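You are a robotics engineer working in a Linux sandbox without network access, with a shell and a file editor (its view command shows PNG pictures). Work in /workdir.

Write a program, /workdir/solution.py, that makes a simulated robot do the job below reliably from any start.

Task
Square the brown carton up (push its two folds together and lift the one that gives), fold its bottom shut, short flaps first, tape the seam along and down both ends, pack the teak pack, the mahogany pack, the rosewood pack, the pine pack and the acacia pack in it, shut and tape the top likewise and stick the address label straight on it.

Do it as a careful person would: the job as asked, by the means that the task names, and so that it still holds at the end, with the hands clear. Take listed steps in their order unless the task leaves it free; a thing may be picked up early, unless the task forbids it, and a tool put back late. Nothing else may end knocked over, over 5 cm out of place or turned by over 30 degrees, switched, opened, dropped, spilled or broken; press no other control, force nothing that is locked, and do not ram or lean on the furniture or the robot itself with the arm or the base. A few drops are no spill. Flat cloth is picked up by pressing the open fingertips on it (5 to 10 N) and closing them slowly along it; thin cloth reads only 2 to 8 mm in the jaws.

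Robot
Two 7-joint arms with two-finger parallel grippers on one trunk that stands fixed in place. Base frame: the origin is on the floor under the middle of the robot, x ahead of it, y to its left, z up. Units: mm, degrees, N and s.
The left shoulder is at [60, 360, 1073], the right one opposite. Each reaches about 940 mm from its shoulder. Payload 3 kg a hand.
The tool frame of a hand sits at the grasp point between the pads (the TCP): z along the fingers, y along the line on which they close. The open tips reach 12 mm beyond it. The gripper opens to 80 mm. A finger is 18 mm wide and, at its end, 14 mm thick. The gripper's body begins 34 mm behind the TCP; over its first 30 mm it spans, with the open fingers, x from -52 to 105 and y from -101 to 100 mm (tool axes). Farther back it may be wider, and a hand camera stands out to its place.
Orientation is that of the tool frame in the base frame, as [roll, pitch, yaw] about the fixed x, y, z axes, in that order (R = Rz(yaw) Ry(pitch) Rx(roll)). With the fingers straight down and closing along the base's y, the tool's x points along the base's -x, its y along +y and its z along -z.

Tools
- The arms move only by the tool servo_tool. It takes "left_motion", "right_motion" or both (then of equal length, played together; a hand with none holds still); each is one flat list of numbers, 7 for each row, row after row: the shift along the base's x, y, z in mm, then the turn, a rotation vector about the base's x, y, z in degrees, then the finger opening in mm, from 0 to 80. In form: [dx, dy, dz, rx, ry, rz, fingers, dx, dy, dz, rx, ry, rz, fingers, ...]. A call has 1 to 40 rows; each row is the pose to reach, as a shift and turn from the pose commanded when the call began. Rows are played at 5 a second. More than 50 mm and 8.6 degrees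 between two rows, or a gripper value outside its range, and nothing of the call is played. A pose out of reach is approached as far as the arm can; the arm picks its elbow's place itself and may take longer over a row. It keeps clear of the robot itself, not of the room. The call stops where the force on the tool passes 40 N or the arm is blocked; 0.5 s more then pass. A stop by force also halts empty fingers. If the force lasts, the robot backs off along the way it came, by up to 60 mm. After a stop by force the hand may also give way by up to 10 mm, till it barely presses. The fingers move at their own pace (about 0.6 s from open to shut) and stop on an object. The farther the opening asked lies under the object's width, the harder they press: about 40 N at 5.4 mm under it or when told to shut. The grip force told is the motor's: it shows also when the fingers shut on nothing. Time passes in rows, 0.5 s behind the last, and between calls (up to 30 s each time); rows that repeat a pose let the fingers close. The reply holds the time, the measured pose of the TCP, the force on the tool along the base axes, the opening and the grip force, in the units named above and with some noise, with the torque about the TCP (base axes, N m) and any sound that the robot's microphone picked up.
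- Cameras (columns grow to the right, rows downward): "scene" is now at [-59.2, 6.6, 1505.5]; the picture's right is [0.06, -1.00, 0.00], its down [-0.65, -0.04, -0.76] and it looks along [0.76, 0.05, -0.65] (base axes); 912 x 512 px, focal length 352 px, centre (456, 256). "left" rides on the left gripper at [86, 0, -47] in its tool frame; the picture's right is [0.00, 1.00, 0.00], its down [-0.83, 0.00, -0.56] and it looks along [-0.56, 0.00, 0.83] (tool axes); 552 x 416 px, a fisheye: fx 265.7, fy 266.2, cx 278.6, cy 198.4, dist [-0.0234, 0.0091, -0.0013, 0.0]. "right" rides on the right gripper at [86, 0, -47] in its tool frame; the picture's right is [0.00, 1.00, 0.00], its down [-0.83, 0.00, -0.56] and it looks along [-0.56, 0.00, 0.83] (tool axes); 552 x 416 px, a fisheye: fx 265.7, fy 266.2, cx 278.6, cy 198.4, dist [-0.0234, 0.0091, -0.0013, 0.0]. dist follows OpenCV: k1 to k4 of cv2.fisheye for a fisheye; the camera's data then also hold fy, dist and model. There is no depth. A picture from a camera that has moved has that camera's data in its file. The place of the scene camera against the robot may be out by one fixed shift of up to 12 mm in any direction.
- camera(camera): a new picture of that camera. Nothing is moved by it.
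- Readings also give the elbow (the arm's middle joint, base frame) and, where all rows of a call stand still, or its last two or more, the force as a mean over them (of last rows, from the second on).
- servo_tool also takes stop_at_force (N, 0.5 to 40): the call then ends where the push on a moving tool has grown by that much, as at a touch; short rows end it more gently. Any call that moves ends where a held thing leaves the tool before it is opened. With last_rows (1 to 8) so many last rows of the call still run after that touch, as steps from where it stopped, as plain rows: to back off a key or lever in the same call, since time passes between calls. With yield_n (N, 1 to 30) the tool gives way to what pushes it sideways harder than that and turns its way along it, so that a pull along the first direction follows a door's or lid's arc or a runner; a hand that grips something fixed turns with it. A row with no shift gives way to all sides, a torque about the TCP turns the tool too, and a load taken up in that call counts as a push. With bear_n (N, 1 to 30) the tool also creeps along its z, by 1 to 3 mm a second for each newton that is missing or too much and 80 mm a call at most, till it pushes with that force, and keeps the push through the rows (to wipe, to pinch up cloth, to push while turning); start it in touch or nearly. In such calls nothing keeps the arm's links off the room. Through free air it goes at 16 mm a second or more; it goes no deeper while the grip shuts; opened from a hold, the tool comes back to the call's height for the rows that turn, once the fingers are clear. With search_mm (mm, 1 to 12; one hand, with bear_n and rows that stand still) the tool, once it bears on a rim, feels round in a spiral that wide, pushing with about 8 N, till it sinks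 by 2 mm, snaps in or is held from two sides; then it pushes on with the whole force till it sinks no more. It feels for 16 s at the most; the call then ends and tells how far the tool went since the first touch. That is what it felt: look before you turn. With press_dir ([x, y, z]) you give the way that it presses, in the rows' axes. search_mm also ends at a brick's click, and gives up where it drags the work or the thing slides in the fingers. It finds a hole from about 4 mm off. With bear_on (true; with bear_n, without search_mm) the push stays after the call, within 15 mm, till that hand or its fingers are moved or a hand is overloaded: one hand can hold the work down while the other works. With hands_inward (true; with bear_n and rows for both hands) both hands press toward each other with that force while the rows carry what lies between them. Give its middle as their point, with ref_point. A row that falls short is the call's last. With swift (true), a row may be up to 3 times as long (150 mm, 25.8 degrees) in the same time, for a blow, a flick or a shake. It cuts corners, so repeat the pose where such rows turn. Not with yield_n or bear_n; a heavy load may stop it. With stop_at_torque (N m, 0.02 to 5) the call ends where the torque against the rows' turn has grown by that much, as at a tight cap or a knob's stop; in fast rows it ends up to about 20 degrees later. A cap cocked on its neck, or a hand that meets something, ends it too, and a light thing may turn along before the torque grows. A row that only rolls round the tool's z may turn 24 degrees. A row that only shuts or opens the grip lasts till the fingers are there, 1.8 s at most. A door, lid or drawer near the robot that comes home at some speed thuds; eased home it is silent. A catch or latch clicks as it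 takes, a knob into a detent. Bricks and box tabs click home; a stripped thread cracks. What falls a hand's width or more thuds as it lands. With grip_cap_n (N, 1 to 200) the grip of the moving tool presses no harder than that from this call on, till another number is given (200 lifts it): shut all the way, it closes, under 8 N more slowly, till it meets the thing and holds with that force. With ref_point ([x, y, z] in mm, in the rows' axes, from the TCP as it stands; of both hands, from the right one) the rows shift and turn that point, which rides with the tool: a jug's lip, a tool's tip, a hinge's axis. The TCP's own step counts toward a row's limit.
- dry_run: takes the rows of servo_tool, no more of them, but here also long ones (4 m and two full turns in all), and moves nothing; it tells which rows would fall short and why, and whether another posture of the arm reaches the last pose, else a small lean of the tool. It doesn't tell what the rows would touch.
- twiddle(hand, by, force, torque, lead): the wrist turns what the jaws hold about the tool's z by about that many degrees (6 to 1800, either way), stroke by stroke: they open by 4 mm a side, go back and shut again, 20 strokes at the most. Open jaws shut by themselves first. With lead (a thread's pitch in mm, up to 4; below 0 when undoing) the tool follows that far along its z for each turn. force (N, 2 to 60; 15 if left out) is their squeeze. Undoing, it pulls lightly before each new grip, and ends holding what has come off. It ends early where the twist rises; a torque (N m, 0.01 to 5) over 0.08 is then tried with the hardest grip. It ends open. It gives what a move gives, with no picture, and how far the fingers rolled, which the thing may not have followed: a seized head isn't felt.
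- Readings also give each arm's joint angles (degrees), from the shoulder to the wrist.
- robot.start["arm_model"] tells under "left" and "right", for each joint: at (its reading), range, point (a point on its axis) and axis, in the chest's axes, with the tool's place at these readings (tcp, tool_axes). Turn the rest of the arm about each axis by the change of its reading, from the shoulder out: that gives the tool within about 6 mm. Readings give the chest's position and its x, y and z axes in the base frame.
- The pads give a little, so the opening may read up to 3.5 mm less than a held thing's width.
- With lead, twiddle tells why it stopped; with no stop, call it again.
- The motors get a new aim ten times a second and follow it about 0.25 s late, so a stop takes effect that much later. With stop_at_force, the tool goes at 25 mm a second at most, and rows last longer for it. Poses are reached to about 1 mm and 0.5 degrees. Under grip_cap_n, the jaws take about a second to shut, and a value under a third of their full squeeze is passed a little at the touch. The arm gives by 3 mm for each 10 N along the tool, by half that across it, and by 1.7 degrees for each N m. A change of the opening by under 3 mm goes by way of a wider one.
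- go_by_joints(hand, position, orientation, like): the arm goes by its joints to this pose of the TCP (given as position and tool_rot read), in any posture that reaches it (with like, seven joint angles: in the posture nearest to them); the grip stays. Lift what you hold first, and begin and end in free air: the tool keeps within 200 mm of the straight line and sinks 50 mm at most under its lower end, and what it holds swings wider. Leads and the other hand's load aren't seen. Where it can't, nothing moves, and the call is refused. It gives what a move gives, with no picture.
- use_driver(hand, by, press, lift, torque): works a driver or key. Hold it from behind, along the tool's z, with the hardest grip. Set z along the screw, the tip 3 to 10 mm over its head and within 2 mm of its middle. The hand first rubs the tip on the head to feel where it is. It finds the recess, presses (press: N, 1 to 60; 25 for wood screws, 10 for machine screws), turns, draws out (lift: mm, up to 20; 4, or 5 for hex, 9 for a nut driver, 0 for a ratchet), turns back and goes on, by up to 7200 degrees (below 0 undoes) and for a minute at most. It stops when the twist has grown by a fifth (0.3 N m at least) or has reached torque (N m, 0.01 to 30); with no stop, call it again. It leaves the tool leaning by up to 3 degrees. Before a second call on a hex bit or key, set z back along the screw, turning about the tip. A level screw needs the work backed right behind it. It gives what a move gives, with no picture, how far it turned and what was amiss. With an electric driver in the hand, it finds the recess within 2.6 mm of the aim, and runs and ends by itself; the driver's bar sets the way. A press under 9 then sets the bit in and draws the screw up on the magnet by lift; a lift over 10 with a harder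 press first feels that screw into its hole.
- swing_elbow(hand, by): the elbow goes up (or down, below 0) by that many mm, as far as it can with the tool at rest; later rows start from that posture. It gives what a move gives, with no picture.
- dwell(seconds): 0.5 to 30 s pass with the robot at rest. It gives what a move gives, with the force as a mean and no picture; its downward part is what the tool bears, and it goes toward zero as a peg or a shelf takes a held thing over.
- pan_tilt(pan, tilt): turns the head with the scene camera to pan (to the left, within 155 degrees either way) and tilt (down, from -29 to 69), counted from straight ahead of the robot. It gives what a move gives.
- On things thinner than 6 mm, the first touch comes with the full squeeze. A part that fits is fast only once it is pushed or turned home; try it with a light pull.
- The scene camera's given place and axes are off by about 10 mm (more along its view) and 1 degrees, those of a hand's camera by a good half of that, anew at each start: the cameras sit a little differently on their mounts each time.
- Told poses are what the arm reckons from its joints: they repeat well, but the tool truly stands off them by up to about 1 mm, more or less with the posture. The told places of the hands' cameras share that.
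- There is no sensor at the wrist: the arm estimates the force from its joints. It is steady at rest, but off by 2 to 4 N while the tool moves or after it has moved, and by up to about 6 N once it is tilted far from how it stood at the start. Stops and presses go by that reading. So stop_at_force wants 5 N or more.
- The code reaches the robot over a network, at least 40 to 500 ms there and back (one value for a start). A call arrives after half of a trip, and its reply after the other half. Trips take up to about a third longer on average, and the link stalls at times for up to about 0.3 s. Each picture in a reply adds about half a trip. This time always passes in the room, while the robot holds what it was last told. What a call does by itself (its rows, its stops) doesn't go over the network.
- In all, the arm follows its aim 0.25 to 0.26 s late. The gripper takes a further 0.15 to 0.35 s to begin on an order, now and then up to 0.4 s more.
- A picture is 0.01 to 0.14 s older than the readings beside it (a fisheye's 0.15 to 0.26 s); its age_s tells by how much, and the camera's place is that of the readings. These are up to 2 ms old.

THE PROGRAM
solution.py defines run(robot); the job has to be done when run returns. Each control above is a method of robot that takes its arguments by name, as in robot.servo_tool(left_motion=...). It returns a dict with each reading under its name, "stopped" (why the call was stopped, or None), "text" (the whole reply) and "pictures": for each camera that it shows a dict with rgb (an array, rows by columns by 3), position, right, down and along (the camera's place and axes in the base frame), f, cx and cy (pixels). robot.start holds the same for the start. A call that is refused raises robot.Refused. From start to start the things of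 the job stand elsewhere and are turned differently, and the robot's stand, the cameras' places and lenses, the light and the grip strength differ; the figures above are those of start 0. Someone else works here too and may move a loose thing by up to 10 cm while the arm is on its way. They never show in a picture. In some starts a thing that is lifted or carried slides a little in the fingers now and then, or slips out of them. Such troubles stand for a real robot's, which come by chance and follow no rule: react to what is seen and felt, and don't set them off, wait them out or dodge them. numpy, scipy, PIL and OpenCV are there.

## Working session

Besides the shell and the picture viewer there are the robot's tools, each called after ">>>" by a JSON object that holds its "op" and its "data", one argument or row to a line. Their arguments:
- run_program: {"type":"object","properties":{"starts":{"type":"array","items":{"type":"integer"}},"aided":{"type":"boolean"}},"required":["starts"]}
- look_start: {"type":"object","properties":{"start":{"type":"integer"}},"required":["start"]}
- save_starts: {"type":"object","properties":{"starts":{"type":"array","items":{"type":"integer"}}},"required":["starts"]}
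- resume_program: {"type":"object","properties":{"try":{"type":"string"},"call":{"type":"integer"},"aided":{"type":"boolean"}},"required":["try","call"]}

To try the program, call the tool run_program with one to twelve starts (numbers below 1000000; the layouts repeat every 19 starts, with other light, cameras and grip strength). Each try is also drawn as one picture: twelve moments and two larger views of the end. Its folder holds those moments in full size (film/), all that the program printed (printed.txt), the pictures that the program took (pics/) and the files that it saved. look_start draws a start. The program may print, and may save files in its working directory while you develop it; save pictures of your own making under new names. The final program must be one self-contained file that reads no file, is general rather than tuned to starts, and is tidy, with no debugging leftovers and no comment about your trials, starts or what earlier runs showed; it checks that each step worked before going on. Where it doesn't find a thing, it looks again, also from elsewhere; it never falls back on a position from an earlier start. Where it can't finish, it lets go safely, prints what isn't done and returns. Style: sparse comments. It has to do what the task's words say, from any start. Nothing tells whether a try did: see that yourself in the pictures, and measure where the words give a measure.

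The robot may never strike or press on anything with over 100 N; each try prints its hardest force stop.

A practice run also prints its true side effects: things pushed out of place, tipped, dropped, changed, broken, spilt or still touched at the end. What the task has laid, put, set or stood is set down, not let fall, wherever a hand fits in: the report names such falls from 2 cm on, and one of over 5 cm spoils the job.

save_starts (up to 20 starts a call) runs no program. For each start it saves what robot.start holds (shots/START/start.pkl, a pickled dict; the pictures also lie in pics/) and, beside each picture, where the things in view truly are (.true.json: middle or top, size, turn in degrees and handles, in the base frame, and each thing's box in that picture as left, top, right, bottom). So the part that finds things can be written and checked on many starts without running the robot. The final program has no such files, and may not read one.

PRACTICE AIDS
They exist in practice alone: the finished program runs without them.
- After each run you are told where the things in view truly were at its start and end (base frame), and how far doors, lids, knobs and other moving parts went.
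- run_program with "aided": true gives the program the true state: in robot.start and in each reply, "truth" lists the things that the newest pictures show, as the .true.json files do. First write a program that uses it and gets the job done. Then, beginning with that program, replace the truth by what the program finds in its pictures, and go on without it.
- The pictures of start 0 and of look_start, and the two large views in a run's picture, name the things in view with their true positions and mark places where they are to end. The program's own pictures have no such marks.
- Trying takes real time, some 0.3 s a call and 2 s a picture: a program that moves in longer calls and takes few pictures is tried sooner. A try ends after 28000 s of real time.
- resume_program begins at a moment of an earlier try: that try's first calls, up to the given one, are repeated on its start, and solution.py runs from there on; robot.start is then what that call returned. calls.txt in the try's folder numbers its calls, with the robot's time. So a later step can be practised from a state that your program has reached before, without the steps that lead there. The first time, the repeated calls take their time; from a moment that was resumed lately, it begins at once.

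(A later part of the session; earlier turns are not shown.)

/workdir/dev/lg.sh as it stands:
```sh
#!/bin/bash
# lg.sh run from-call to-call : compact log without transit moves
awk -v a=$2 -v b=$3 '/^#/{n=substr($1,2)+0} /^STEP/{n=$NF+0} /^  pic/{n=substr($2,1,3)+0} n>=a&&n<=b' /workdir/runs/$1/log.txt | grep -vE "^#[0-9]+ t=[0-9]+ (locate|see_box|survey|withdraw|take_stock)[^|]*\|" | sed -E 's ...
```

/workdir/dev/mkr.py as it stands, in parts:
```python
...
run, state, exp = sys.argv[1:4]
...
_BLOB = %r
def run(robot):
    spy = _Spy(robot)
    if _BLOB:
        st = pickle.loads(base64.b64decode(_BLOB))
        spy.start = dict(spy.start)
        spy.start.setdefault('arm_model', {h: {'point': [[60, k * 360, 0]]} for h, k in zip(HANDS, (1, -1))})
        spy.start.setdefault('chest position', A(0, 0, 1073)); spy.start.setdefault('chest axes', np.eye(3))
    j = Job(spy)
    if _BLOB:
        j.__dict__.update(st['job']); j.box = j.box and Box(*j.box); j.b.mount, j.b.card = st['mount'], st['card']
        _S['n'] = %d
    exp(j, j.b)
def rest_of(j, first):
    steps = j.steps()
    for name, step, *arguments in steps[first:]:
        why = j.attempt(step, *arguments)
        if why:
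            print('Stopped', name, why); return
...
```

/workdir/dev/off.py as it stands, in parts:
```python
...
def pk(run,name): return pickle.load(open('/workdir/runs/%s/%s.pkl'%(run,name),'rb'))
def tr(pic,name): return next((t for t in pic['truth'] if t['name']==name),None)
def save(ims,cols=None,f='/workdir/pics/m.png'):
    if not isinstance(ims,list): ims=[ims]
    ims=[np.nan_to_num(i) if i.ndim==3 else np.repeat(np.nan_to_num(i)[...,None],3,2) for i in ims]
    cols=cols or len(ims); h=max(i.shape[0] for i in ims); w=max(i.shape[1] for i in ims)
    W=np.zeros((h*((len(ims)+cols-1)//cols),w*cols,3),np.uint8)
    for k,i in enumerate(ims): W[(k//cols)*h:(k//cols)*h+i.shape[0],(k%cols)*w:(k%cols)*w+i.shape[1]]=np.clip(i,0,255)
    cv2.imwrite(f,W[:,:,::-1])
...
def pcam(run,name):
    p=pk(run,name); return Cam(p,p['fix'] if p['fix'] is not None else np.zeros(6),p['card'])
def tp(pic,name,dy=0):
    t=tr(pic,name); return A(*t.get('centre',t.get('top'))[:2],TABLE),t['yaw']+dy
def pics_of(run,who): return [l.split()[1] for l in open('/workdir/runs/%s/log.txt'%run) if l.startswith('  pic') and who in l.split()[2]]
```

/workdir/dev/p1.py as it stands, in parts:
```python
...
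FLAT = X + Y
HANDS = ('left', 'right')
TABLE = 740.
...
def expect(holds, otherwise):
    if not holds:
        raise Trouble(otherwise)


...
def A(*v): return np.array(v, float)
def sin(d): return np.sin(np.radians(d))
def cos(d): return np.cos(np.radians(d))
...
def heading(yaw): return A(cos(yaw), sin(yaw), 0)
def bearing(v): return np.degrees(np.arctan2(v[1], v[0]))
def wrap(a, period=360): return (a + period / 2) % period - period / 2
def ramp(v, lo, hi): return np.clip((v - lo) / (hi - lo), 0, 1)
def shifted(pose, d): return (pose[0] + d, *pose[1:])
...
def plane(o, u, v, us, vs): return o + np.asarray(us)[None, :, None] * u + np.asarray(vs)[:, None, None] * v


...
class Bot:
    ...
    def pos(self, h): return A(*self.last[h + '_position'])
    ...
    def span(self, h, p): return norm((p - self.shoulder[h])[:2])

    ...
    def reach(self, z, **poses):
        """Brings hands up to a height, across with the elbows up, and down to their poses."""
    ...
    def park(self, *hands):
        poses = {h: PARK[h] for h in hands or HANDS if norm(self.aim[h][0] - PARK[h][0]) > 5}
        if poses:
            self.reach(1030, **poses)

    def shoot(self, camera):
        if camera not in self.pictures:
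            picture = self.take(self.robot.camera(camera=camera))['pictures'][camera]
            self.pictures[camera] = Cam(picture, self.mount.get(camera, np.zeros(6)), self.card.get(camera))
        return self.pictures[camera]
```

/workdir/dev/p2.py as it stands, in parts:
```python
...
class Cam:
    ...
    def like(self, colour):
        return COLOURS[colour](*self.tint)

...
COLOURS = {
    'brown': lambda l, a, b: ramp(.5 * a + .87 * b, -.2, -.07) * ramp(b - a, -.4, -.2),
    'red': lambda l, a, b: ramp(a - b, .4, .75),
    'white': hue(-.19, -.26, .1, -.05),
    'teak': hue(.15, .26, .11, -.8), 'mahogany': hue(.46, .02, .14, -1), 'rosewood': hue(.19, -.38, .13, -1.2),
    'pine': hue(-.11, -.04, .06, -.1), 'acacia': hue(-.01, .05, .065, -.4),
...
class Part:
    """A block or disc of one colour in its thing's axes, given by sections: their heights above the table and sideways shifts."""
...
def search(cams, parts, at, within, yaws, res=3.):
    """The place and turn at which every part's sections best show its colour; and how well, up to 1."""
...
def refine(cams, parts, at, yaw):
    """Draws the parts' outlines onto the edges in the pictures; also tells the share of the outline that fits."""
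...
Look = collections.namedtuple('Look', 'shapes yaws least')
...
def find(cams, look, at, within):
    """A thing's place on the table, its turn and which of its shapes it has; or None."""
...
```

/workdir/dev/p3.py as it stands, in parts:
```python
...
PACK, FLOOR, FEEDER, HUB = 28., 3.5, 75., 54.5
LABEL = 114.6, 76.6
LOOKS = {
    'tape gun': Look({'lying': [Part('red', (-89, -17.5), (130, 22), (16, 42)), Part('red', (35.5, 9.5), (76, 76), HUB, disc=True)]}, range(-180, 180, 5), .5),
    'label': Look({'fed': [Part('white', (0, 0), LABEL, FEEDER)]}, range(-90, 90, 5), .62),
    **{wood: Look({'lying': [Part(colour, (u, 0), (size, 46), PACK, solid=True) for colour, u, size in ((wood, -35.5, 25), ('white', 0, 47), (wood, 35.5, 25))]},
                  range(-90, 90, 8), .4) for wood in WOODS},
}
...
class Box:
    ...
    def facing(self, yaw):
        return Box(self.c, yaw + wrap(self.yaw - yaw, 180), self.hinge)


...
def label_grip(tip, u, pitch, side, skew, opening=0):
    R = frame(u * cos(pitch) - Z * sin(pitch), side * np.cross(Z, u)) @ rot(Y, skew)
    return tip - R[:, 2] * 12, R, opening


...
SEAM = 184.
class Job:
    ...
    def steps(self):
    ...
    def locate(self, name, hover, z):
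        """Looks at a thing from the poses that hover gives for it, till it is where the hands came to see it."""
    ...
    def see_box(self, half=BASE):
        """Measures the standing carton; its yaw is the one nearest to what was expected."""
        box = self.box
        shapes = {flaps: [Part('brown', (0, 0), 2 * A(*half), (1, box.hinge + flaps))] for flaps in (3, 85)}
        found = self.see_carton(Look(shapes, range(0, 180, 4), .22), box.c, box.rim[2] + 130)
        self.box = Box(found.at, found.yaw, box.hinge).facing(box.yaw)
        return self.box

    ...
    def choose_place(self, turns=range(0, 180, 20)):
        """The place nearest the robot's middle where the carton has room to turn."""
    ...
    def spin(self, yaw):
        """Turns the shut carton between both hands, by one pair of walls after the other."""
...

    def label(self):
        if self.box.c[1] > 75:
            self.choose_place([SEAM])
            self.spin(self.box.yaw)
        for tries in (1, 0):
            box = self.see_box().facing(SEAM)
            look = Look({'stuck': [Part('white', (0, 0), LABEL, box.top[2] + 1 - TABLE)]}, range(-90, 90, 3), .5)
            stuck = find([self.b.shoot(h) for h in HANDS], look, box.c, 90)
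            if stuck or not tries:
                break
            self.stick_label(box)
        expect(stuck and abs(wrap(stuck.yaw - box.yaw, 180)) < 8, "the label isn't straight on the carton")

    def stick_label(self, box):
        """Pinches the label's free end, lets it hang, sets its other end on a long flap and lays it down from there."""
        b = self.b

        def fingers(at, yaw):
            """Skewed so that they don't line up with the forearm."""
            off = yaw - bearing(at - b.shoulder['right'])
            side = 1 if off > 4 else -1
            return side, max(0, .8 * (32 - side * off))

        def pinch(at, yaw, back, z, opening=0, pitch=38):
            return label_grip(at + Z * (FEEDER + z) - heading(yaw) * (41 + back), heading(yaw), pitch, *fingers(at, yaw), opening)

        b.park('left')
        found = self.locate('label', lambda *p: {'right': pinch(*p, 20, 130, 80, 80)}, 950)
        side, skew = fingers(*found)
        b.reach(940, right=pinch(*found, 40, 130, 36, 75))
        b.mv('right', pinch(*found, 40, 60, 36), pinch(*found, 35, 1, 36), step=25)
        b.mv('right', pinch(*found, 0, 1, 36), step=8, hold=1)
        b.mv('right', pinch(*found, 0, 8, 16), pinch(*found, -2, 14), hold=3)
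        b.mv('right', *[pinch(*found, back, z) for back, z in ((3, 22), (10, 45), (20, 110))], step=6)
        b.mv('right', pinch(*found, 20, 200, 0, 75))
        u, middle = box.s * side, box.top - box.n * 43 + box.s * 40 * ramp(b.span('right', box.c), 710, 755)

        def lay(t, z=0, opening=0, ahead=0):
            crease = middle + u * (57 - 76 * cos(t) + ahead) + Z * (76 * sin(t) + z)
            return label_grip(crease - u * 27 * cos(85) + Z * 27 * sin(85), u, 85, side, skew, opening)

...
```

View /workdir/pics/m.png

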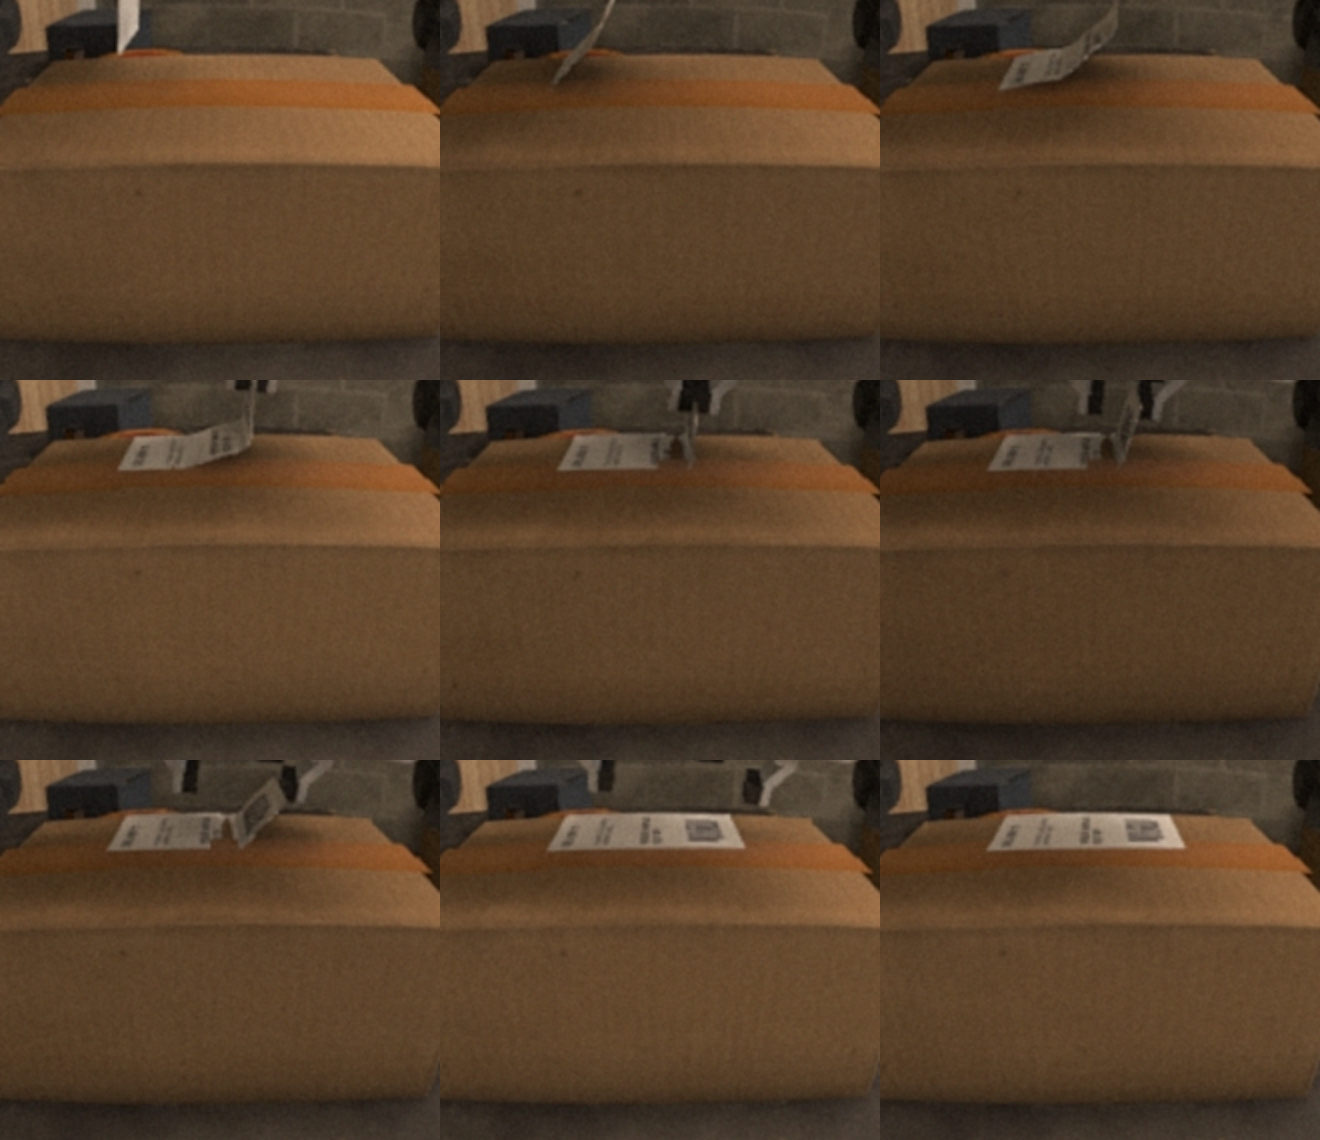

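```bash
cd /workdir/dev; ls ../runs/063_start399/*r.pkl | xargs -n1 basename | tr '\n' ' '; cat > t20.py <<'E'
exec(open('off.py').read())
z=lambda r,n,x0=270,y0=215: cv2.resize(pk(r,n)['rgb'][y0:y0+150,x0:x0+180],None,fx=2.4,fy=2.4,interpolation=cv2.INTER_CUBIC)
r='063_start399'
ims=[z('062_start399','725r'),z('062_start399','736r'),z(r,'712r',190),z(r,'714r',190),z(r,'726r',190),z(r,'746r',190)]
save(ims,3)
E
python3 t20.py
```

```text
701r.pkl 707r.pkl 712r.pkl 714r.pkl 726r.pkl 730r.pkl 734r.pkl 738r.pkl 742r.pkl 746r.pkl 750r.pkl 754r.pkl 758r.pkl 
```

View /workdir/pics/m.png

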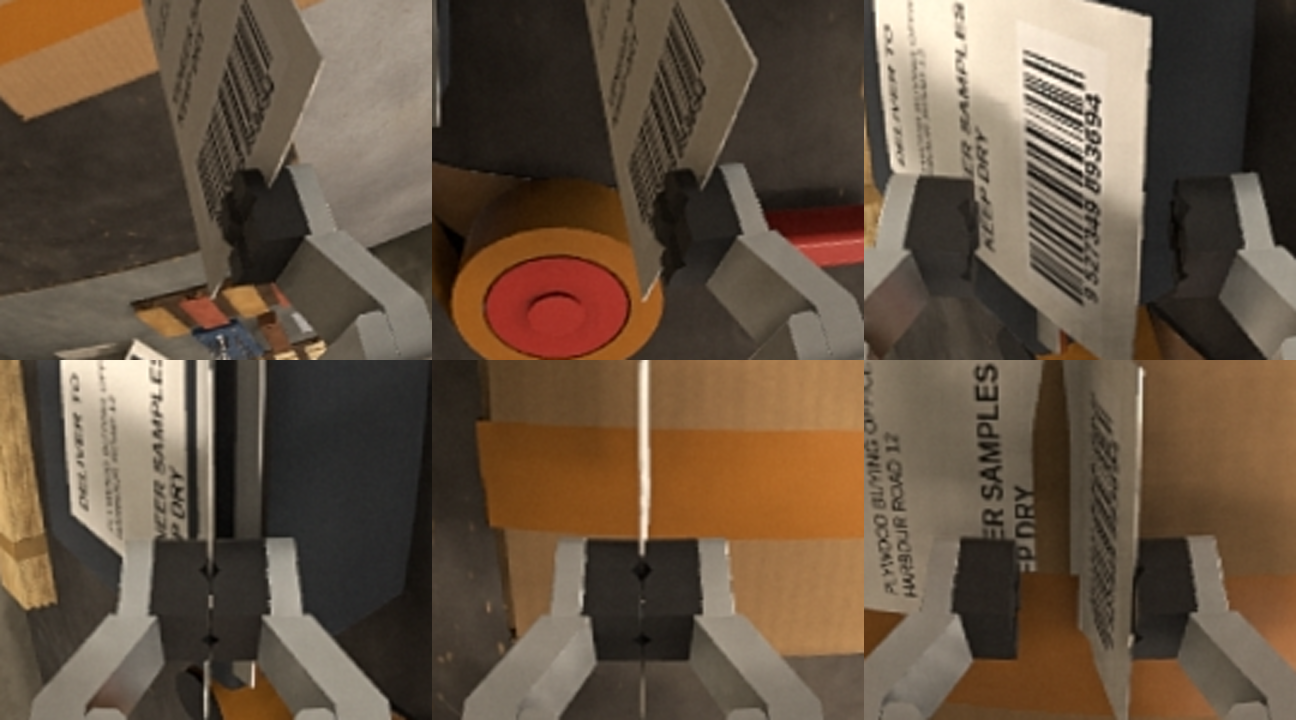

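```bash
cd /workdir/dev; cp p3.py p3.b3; python3 - <<'E'
import re
s=open('p3.py').read()
a=s.index("    def label(self):"); z=s.index("def run(robot):")
s=s[:a]+'''    def label(self):
        b = self.b
        if self.box.c[1] > 75:
            self.choose_place([SEAM])
            self.spin(self.box.yaw)
        for tries in (1, 0):
            box = self.see_box().facing(SEAM)
            look = Look({'stuck': [Part('white', (0, 0), LABEL, box.top[2] + 1 - TABLE)]}, range(-90, 90, 3), .5)
            stuck = find([b.shoot(h) for h in HANDS], look, box.c, 90)
            if stuck or not tries:
                break
            self.lay_label(box)
        expect(stuck and abs(wrap(stuck.yaw - box.yaw, 180)) < 8, "the label isn't straight on the carton")
        u = heading(wrap(stuck.yaw, 180))

        def dab(a, w, z):
            return label_grip(stuck.at * FLAT + u * a + np.cross(Z, u) * w + Z * (box.top[2] + z), u, 90, -1, 0)

        b.park('left')
        b.reach(960, right=dab(-40, 0, 40))
        b.mv('right', dab(-40, 0, 10), step=15, hold=1)
        b.mv('right', *[dab(a, w, z) for a in (-40, 0, 40) for w in (0, 24, -24) for z in (8, 8, 4, 1, -2, -3, -3, 3, 8)])

    def lay_label(self, box):
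        """Lifts and pinches the label's free end, lets it hang, sets its other end on a long flap and lays it down from there."""
        b, third = self.b, LABEL[0] / 3

        def fingers(at, yaw):
            """Skewed so that they don't line up with the forearm."""
            off = yaw - bearing(at - b.shoulder['right'])
            side = 1 if off > 4 else -1
            return side, max(0, .8 * (32 - side * off))

        def over(at, yaw, back, z, opening, pitch):
            return label_grip(at + Z * (FEEDER + z) - heading(yaw) * back, heading(yaw), pitch, *fingers(at, yaw), opening)

        def scoop(a, opening=26, back=0):
            """The lower pad under the label's last third, which is bent up by a."""
            tip = third * A(cos(a) + .5, sin(a)) - 13 * A(cos(38), sin(38)) + (opening / 2 + 1.5) * A(-sin(38), cos(38))
            return over(*found, tip[0] + back, tip[1], opening, 38)

        b.park('left')
        found = self.locate('label', lambda *p: {'right': over(*p, 60, 130, 80, 80)}, 950)
        side, skew = fingers(*found)
        b.reach(940, right=over(*found, 80, 130, 26, 75))
        b.mv('right', over(*found, 80, 60, 26, 38), scoop(-10, back=35), step=25)
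        b.mv('right', scoop(-10), step=8, hold=1)
        b.mv('right', *map(scoop, range(-5, 41, 5)), *[scoop(42, opening) for opening in (26, 20, 20, 14, 14, 9, 9, 4, 4, 4, 0)], hold=3)
        b.mv('right', over(*found, 42, 26, 0, 38), over(*found, 50, 48, 0, 38), over(*found, 60, 110, 0, 38), step=6)
        b.mv('right', over(*found, 60, 200, 0, 75))
        u, middle = box.s * side, box.top - box.n * 43 + box.s * 40 * ramp(b.span('right', box.c), 710, 755)

        def lay(t, z=0, opening=0):
            crease = middle + u * (52 - 2 * third * cos(t)) + Z * (2 * third * sin(t) + z)
            return label_grip(crease + (Z * sin(85) - u * cos(85)) * (third - 13), u, 85, side, skew, opening)

        b.reach(995, right=lay(85, 25))
        b.mv('right', *map(lay, (85, 78, 70, 62, 54, 46, 38, 30, 22, 14, 7, 0)), step=5, hold=1)
        b.mv('right', *[shifted(lay(0, z, opening), u * 9) for z, opening in ((2, 20), (2, 20), (2, 50), (2, 50), (2, 80), (2, 80), (40, 80))], step=10)


'''+s[z:]
open('p3.py','w').write(s)
E
cat > x1.py <<'E'
def exp(j, b):
    mv = b.mv
    def mv2(*a, **k):
        mv(*a, **k)
        if k.get('hold') in (1, 3) and b.pos('right')[1] < -300: b.shoot('right')
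    b.mv = mv2
    j.lay_label(j.box.facing(SEAM))
    rest_of(j, len(j.steps()) - 2)
E
python3 mkr.py 062_start399 687 x1.py 695
```

```text
(no output)
```

>>> {"op": "resume_program", "data": {
  "try": "062_start399",
  "call": 695,
  "aided": true
}}

```text
start 399: the program ran to its end; ended at 1223 s after 43 calls; force stops 0; side effects: none; picture: runs/064_start399/film.png
truly, at the start (base frame, mm): teak pack middle [670.0, 475.0, 754.0], turned -128.0 degrees; brown carton inside top [681.0, 104.0, 828.0], turned -101.0 degrees; mahogany pack middle [655.0, 333.0, 754.0], turned -122.0 degrees; rosewood pack middle [792.0, 330.0, 754.0], turned -28.0 degrees; pine pack middle [915.0, 256.0, 754.0], turned -137.0 degrees; acacia pack middle [804.0, 466.0, 754.0], turned 158.0 degrees; address label middle [842.0, -448.0, 815.0], turned -98.0 degrees; brown carton back bottom flap middle [600.0, -54.0, 752.0], turned to 0.0 degrees (shut 90.0, open 0.0); brown carton right bottom flap middle [598.0, -89.0, 745.0], turned to -0.0 degrees (shut 90.0, open 0.0); brown carton left bottom flap middle [643.0, 147.0, 749.0], turned to 0.0 degrees (shut 90.0, open 0.0); brown carton back wall middle [693.0, -72.0, 752.0], turned to 178.0 degrees (shut 90.0, open 0.0); brown carton front bottom flap middle [632.0, 113.0, 742.0], turned to 0.0 degrees (shut 90.0, open 0.0); brown carton back top flap middle [785.0, -89.0, 752.0], turned to 0.0 degrees (shut 90.0, open 0.0); brown carton left wall middle [731.0, 130.0, 749.0], turned to 2.0 degrees (shut 90.0, open 0.0); brown carton front top flap middle [817.0, 78.0, 742.0], turned to 0.0 degrees (shut 90.0, open 0.0); brown carton left top flap middle [819.0, 113.0, 749.0], turned to 0.0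 degrees (shut 90.0, open 0.0)
truly, at the end (base frame, mm): brown carton middle [688.0, -105.0, 792.0], turned -175.0 degrees; address label middle [674.0, -64.0, 845.0], turned -86.0 degrees
truly, parts that move: brown carton back bottom flap turns from 90 (shut) to 0 (open) degrees: 0 at the start, 0 to 0 on the way, 0 at the end; brown carton right bottom flap turns from 90 (shut) to 0 (open) degrees: -0 at the start, -0 to -0 on the way, -0 at the end; brown carton left bottom flap turns from 90 (shut) to 0 (open) degrees: 0 at the start, 0 to 0 on the way, 0 at the end; brown carton back wall turns from 90 (shut) to 0 (open) degrees: 178 at the start, 90.6 to 178 on the way, 90.6 at the end; brown carton front bottom flap turns from 90 (shut) to 0 (open) degrees: 0 at the start, 0 to 0 on the way, 0 at the end; brown carton back top flap turns from 90 (shut) to 0 (open) degrees: 0 at the start, 0 to 90.3 on the way, 90.1 at the end; brown carton left wall turns from 90 (shut) to 0 (open) degrees: 2 at the start, 2 to 2 on the way, 2 at the end; brown carton front top flap turns from 90 (shut) to 0 (open) degrees: 0 at the start, 0 to 90.1 on the way, 90.1 at the end
```

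```bash
cd /workdir/dev; ./lg.sh 064_start399 690 800 130 | sed -E 's/(pic [0-9]+[lr]).*/\1/'
```

```text
 pic 698r
 find label/fed x1 score 0.88 fit 1.00 [842.2 -449.2] -8.7 err [0.2 -1.2] -0.7
#699 t=1143 lay_label:1207 | r [761 -431 956] g[0.1 0.9 0.4] F[-0 1 0] 26.3/0
#701 t=1146 lay_label:1208 | r [762 -431 819] g[-0.6 0.7 0.5] F[-2 1 1] 26.3/0
#702 t=1148 lay_label:1209 | r [797 -437 818] g[-0.2 0.6 -0.9] F[-2 1 1] 26.3/0
 pic 703r
#704 t=1154 lay_label:1210 | r [798 -437 840] g[-0.4 0.5 -0.4] F[-2 -1 -2] 0.4/29
 pic 705r
#706 t=1158 lay_label:1211 | r [775 -433 931] g[-0.3 0.6 -0.7] F[-2 -1 -2] 0.4/29
#707 t=1160 lay_label:1212 | r [780 -435 1025] g[-0.5 0.1 -0.4] F[-4 0 -2] 0.4/29
#708 t=1162 lay_label:1219 | r [720 -56 994] g[-0.2 0.2 -0.5] F[-2 1 -1] 0.4/29
#710 t=1164 lay_label:1219 | r [719 -57 980] g[-0.6 -0.1 -0.3] F[-2 0 0] 0.4/29
#711 t=1171 lay_label:1220 | r [651 -61 881] g[0.3 0.2 1.8] F[-2 -0 3] 0.4/29
#712 t=1175 lay_label:1221 | r [659 -60 919] g[-0.2 0.6 -0.5] F[-2 0 -1] 79.6/0
STEP label () call 712
#713 t=1176 see_carton:643 | l [431 469 1100] g[1 -0.3 -0.2] F[0 0 -0] 79.9/0 | r [659 -61 968] g[-0.6 0.1 -0.7] F[-2 0 0] 79.6/0
#715 t=1179 see_carton:643 | l [587 149 1086] g[0.7 0.1 -0.2] F[-2 -1 -0] 79.9/0 | r [586 -191 1085] g[-0.5 0.4 -0.4] F[-1 0 -1] 7
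 pic 718l
 find box/3 x2 score 0.54 fit 0.88 [679.5 -20 ] 4.5
 find label/stuck x2 score 0.59 fit 0.56 [674.4 -65.6] 4.1 err [0.4 -1.6] 0.1
#721 t=1185 label:1181 | l [430 469 1100] g[0.3 -0.7 -0.1] F[0 0 1] 79.9/0
#723 t=1188 label:1182 | r [634 -68 959] g[-0.1 0.3 -0.7] F[-2 0 -1] 0.0/24
#725 t=1190 label:1182 | r [635 -68 895] g[0.1 -0 -0.4] F[-1 0 0] 0.0/24
#726 t=1191 label:1183 | r [635 -68 865] g[0.1 0.3 -0.1] F[-1 1 0] 0.0/23
#729 t=1210 label:1184 | r [716 -87 863] g[-0.3 -0 -0.6] F[-1 2 -1] 0.0/24
STEP tidy () call 729
 pic 735r
 find tape gun/lying x1 score 0.90 fit 0.94 [745.3 -278.5] -8.3 err [3.3 -0.5] -0.3
#736 t=1218 tidy:1024 | r [703 -272 1030] g[-0.6 0.4 -0.5] F[-1 1 -2] 79.6/0
#737 t=1222 tidy:1024 | r [430 -469 1100] g[0.4 0.7 -0.3] F[-2 1 -1] 79.6/0
```

```bash
cd /workdir/dev; cat > t20.py <<'E'
exec(open('off.py').read())
r='064_start399'
ims=[pk(r,n)['rgb'][::-1,::-1] for n in ('703r','718l','719r')]+[pk('063_start399','700l')['rgb'][::-1,::-1]]
save(ims,2); print(tr(pk(r,'718l'),'address label'))
E
python3 t20.py
```

```text
{'name': 'address label', 'centre': [674.0, -64.0, 845.0], 'size': [76.0, 114.0, 0.0], 'yaw': -86.0, 'tilt': 0, 'foot_top_z': [845.0, 845.0]}
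```

View /workdir/pics/m.png

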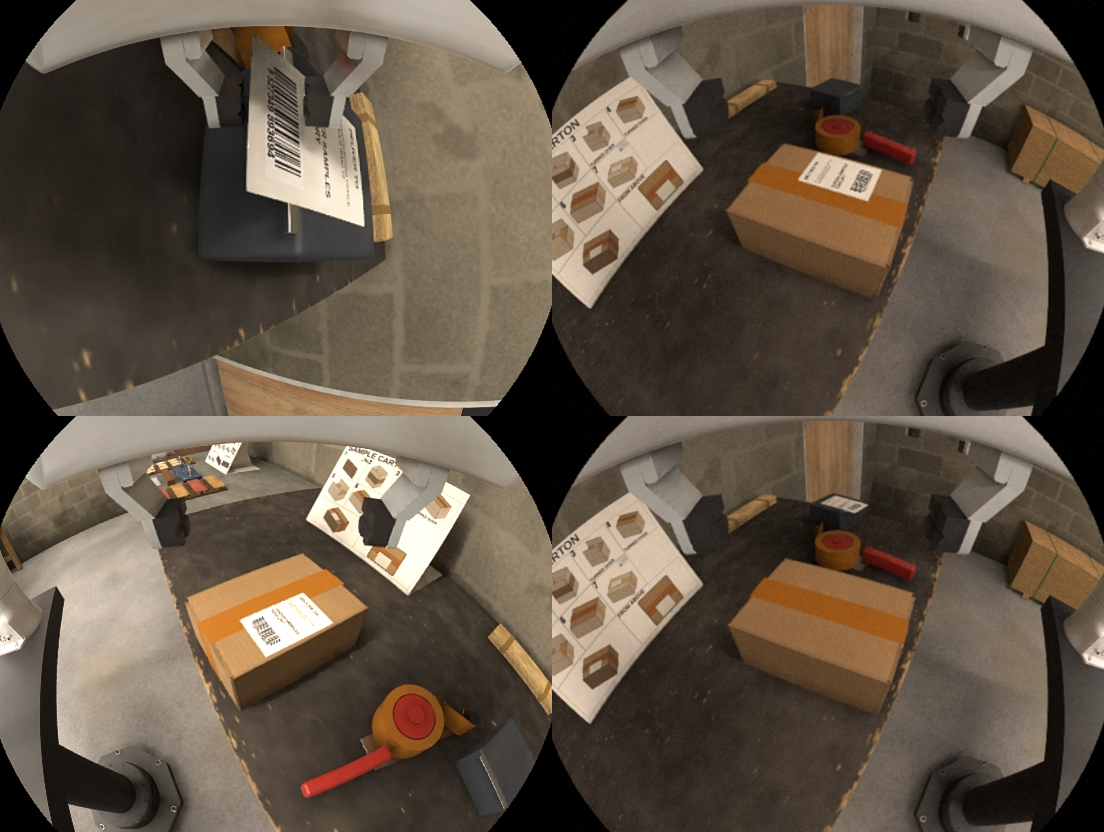

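```bash
cd /workdir/dev; cat > t21.py <<'E'
exec(open('off.py').read())
COLOURS['pale']=lambda l,a,b: ramp(-.5*a-.87*b,.08,.2)*ramp(l,-.45,-.1)
runs=['064_start399']+['062_start%d'%n for n in (403,404,406,407,410,411,412,413,414)]
for r in runs:
    ns=pics_of(r,'see_carton')
    out=[]
    for pair in (ns[-2:],ns[-4:-2]):
        if len(pair)<2: continue
        cams=[pcam(r,n) for n in pair]; t=tr(pk(r,pair[0]),'brown carton inside') or {'top':[678,-20]}
        for col in ('white','pale'):
            parts=[Part(col,(0,0),LABEL,104.5)]
            sc,at,yaw=search(cams,parts,A(*t['top'][:2],740),90,range(-90,90,3)); at,yaw,fit=refine(cams,parts,at,yaw)
            out.append('%s %.2f %.2f %s %.1f'%(col,sc,fit,at[:2],yaw))
    print(r,' | '.join(out))
r='062_start402'
G={'lying':LOOKS['tape gun'].shapes['lying'],'flipped':[Part('red',(-89,17.5),(130,22),(10,33)),Part('brown',(35.5,-9.5),(111,111),(10,48),disc=True)]}
for n in ('591r','614r','621r','626r','631r'):
    try: c=[pcam(r,n)]
    except Exception: continue
    for k,parts in G.items():
        sc,at,yaw=search(c,parts,A(770,-280,740),130,range(-180,180,5)); at,yaw,fit=refine(c,parts,at,yaw)
        print(n,k,'%.2f %.2f'%(sc,fit),at[:2],'%.1f'%yaw, tp(pk(r,n),'red tape gun'))
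E
python3 t21.py
```

```text
064_start399 white 0.59 0.57 [674.4 -65.5] 3.9 | pale 0.94 1.00 [674.4 -65.1] 3.6
062_start403 white 0.87 1.00 [690.4 -63.8] 4.9 | pale 0.94 1.00 [690.4 -63.8] 4.9 | white 0.04 0.00 [737.  50.] 6.0 | pale 0.04 0.00 [734.  59.] 27.0
062_start404 white 0.71 1.00 [679.9 -61.6] 4.5 | pale 0.95 1.00 [679.9 -61.7] 4.5 | white 0.01 0.00 [610. -89.] 0.0 | pale 0.00 0.00 [ 610. -104.] 0.0
062_start406 white 0.89 1.00 [653.9  14.3] 4.6 | pale 0.94 1.00 [654.   14.3] 4.5 | white 0.01 0.00 [612.  -9.] -3.0 | pale 0.00 0.00 [624. 117.] 6.0
062_start407 white 0.88 1.00 [676.9 -62. ] 4.8 | pale 0.96 1.00 [676.9 -62. ] 4.8 | white 0.01 0.00 [737.  40.] 6.0 | pale 0.00 0.00 [ 614. -110.] -3.0
062_start410 white 0.91 1.00 [679.2 -63.8] 4.7 | pale 0.93 1.00 [679.2 -63.8] 4.7 | white 0.01 0.00 [ 596. -110.] -90.0 | pale 0.01 0.00 [ 596. -110.] -90.0
062_start411 white 0.69 1.00 [675.2 -64.4] 4.1 | pale 0.96 1.00 [675.2 -64.4] 4.1 | white 0.01 0.00 [610. -92.] 0.0 | pale 0.00 0.00 [ 613. -110.] -3.0
062_start412 white 0.89 1.00 [645.5  24.3] 4.6 | pale 0.95 1.00 [645.5  24.3] 4.6 | white 0.01 0.00 [732. 133.] 6.0 | pale 0.00 0.00 [633. 136.] 15.0
062_start413 white 0.70 1.00 [682.1 -65.5] 4.0 | pale 0.93 1.00 [682.1 -65.6] 4.1 | white 0.01 0.00 [734.  45.] 6.0 | pale 0.00 0.00 [761.  27.] -78.0
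062_start414 white 0.86 0.80 [685.  -60.4] 3.7 | pale 0.91 0.83 [685.  -60.4] 3.7 | white 0.01 0.00 [737.  46.] 12.0 | pale 0.00 0.00 [632.  49.] -6.0
591r lying 0.92 0.89 [ 786.4 -252.4] 6.1 (array([ 786., -252.,  740.]), 6.0)
591r flipped 0.27 0.42 [ 794.5 -287.5] 6.1 (array([ 786., -252.,  740.]), 6.0)
614r lying 0.21 0.19 [ 755.7 -320.7] 5.9 (array([ 754., -318.,  740.]), 28.0)
614r flipped 0.23 0.57 [ 759.8 -318. ] 26.8 (array([ 754., -318.,  740.]), 28.0)
621r lying 0.21 0.46 [ 740.2 -285.8] 27.0 (array([ 754., -318.,  740.]), 28.0)
621r flipped 0.27 0.67 [ 756.7 -318.6] 27.2 (array([ 754., -318.,  740.]), 28.0)
626r lying 0.22 0.21 [ 759.8 -320.3] 8.9 (array([ 754., -318.,  740.]), 28.0)
626r flipped 0.24 0.62 [ 755.6 -318.6] 27.1 (array([ 754., -318.,  740.]), 28.0)
631r lying 0.23 0.22 [ 757.  -322.2] 8.8 (array([ 754., -318.,  740.]), 28.0)
631r flipped 0.37 0.67 [ 757.4 -317.2] 28.2 (array([ 754., -318.,  740.]), 28.0)
```

```bash
cd /workdir/dev; cat > t22.py <<'E'
exec(open('off.py').read())
r='062_start402'; ims=[]
for n in ('614r','621r','631r'):
    c=pcam(r,n); at,yaw=A(756,-318.5,740),27.5
    P=plane(at+Z*50,heading(yaw),heading(yaw+90),np.arange(-180,180),np.arange(100,-100,-1))
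    l,a,b=c.tint
    ims+= [c.at(c.rgb,P)*1.5, c.at(c.like('brown'),P)*255, c.at(ramp(b,.15,.35),P)*255, c.at(ramp(l,-1.5,.3),P)*255]
    for nm,(u,v) in {'plate':(40,5),'roll':(40,-55),'table':(-100,-60),'hub':(35,-35)}.items():
        print(n,nm,[round(float(c.at(t,P[100-v-2:100-v+2,180+u-2:180+u+2]).mean()),2) for t in (l,a,b)])
save(ims,4)
E
python3 t22.py
```

```text
614r plate [-0.35, -0.19, -0.23]
614r roll [-0.5, 0.21, 0.52]
614r table [-0.69, -0.25, -0.36]
614r hub [-0.67, 0.85, -0.16]
621r plate [-0.4, -0.2, -0.23]
621r roll [-0.44, 0.21, 0.55]
621r table [-0.65, -0.25, -0.36]
621r hub [-0.68, 0.91, -0.14]
631r plate [-0.21, -0.18, -0.24]
631r roll [-0.3, 0.21, 0.57]
631r table [-0.28, -0.22, -0.32]
631r hub [-0.44, 0.87, -0.17]
```

View /workdir/pics/m.png

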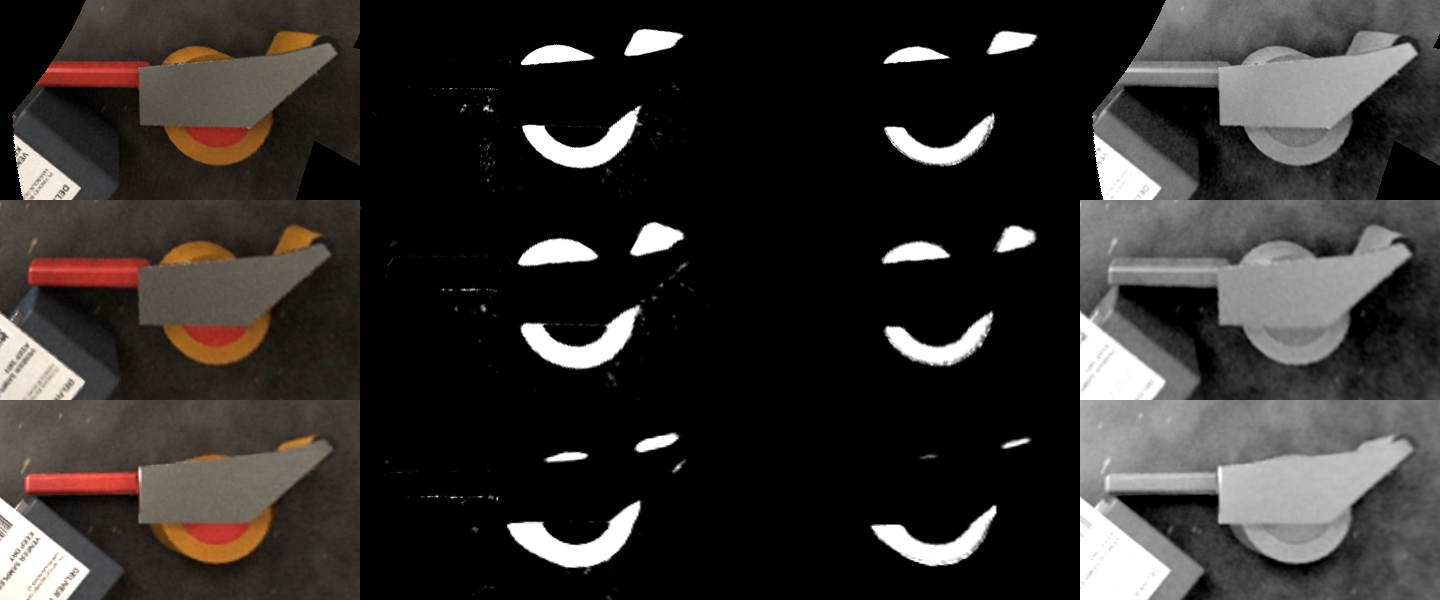

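```bash
cd /workdir/dev; cat > t21.py <<'E'
exec(open('off.py').read())
r='062_start402'
G={'flipped':[Part('red',(-98,17.5),(112,22),(8,30)),Part('red',(35,-36),(52,18),52)]}
for n in ('591r','614r','621r','626r','631r'):
    c=[pcam(r,n)]
    for k,parts in G.items():
        sc,at,yaw=search(c,parts,A(770,-280,740),130,range(-180,180,5)); at,yaw,fit=refine(c,parts,at,yaw)
        print(n,k,'%.2f %.2f'%(sc,fit),at[:2],'%.1f'%yaw, tp(pk(r,n),'red tape gun'))
def shapes(w):
    band=lambda size,h:[Part(c,(u,0),(s,size),h,solid=True) for c,u,s in ((w,-35.5,25),('white',0,47),(w,35.5,25))]
    return {'lying':band(46,28),'on edge':band(28,46),'on end':[Part(w,(0,0),(46,28),(72,96))]}
import itertools
for n in pics_of(r,'')[:200]:
    p=pk(r,n); t=tr(p,'mahogany pack')
    if not t or not 384<int(n[:3])<480: continue
    c=[pcam(r,n)]; out=[]
    for k,parts in shapes('mahogany').items():
        sc,at,yaw=search(c,parts,A(650,100,740),130,range(-90,90,8)); at,yaw,fit=refine(c,parts,at,yaw)
        out.append('%s %.2f %.2f %s %.0f'%(k,sc,fit,at[:2].round(),yaw))
    print(n,c[0].eye.round(),t['centre'],t['yaw'],' | '.join(out))
E
python3 t21.py
```

```text
591r flipped 0.34 0.18 [ 785.2 -247.4] 25.0 (array([ 786., -252.,  740.]), 6.0)
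614r flipped 0.83 0.80 [ 758.7 -316.8] 28.2 (array([ 754., -318.,  740.]), 28.0)
621r flipped 0.86 0.84 [ 757.1 -316.9] 28.4 (array([ 754., -318.,  740.]), 28.0)
626r flipped 0.83 0.76 [ 754.  -318.6] 28.2 (array([ 754., -318.,  740.]), 28.0)
631r flipped 0.89 0.73 [ 756.2 -315.5] 29.3 (array([ 754., -318.,  740.]), 28.0)
396l [ 545.  227. 1131.] [612.0, 123.0, 788.0] -176.0 lying 0.14 0.13 [606. 129.] -58 | on edge 0.13 0.13 [614. 129.] -38 | on end 0.85 0.96 [612. 124.] 4
397r [ 544. -274. 1132.] [612.0, 123.0, 788.0] -176.0 lying 0.04 0.00 [613. 133.] -13 | on edge 0.05 0.00 [602. 130.] 90 | on end 0.17 0.00 [665. 175.] 70
403l [ 707.  231. 1056.] [612.0, 123.0, 788.0] -176.0 lying 0.10 0.00 [605. 127.] 70 | on edge 0.11 0.00 [617. 130.] 70 | on end 0.11 0.00 [656. 223.] 78
415l [ 705.  231. 1055.] [612.0, 123.0, 788.0] -176.0 lying 0.10 0.00 [605. 124.] 78 | on edge 0.13 0.00 [617. 130.] 70 | on end 0.12 0.00 [620. 133.] 70
418l [ 706.  231. 1055.] [612.0, 123.0, 788.0] -176.0 lying 0.10 0.00 [602. 124.] 70 | on edge 0.12 0.00 [617. 130.] 70 | on end 0.11 0.00 [644. 187.] 70
423l [767. 140. 917.] [612.0, 123.0, 788.0] -176.0 lying 0.08 0.00 [710. 118.] -26 | on edge 0.10 0.00 [716. 127.] -26 | on end 0.12 0.00 [755. 115.] -34
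442l [ 545.  226. 1130.] [612.0, 123.0, 788.0] -176.0 lying 0.14 0.11 [613. 129.] -56 | on edge 0.14 0.12 [613. 130.] -41 | on end 0.84 1.00 [612. 124.] 4
443r [ 545. -276. 1131.] [612.0, 123.0, 788.0] -176.0 lying 0.09 0.15 [706. -22.] -2 | on edge 0.10 0.13 [696. -27.] -0 | on end 0.17 0.00 [665. 181.] 70
450l [ 717.  415. 1056.] [612.0, 123.0, 788.0] -176.0 lying 0.08 0.00 [719.  70.] -50 | on edge 0.10 0.00 [731.  88.] -50 | on end 0.11 0.00 [686. 199.] -58
462l [ 714.  438. 1055.] [612.0, 123.0, 788.0] -176.0 lying 0.08 0.00 [710. 118.] -50 | on edge 0.10 0.00 [710. 148.] -50 | on end 0.11 0.00 [731. 175.] -50
465l [ 720.  355. 1055.] [612.0, 123.0, 788.0] -176.0 lying 0.08 0.00 [671.  43.] -58 | on edge 0.10 0.00 [674.  76.] -58 | on end 0.11 0.00 [713.  79.] -50
468l [ 720.  355. 1055.] [612.0, 123.0, 788.0] -176.0 lying 0.08 0.00 [671.  43.] -58 | on edge 0.10 0.00 [674.  76.] -58 | on end 0.11 0.00 [713.  79.] -50
```

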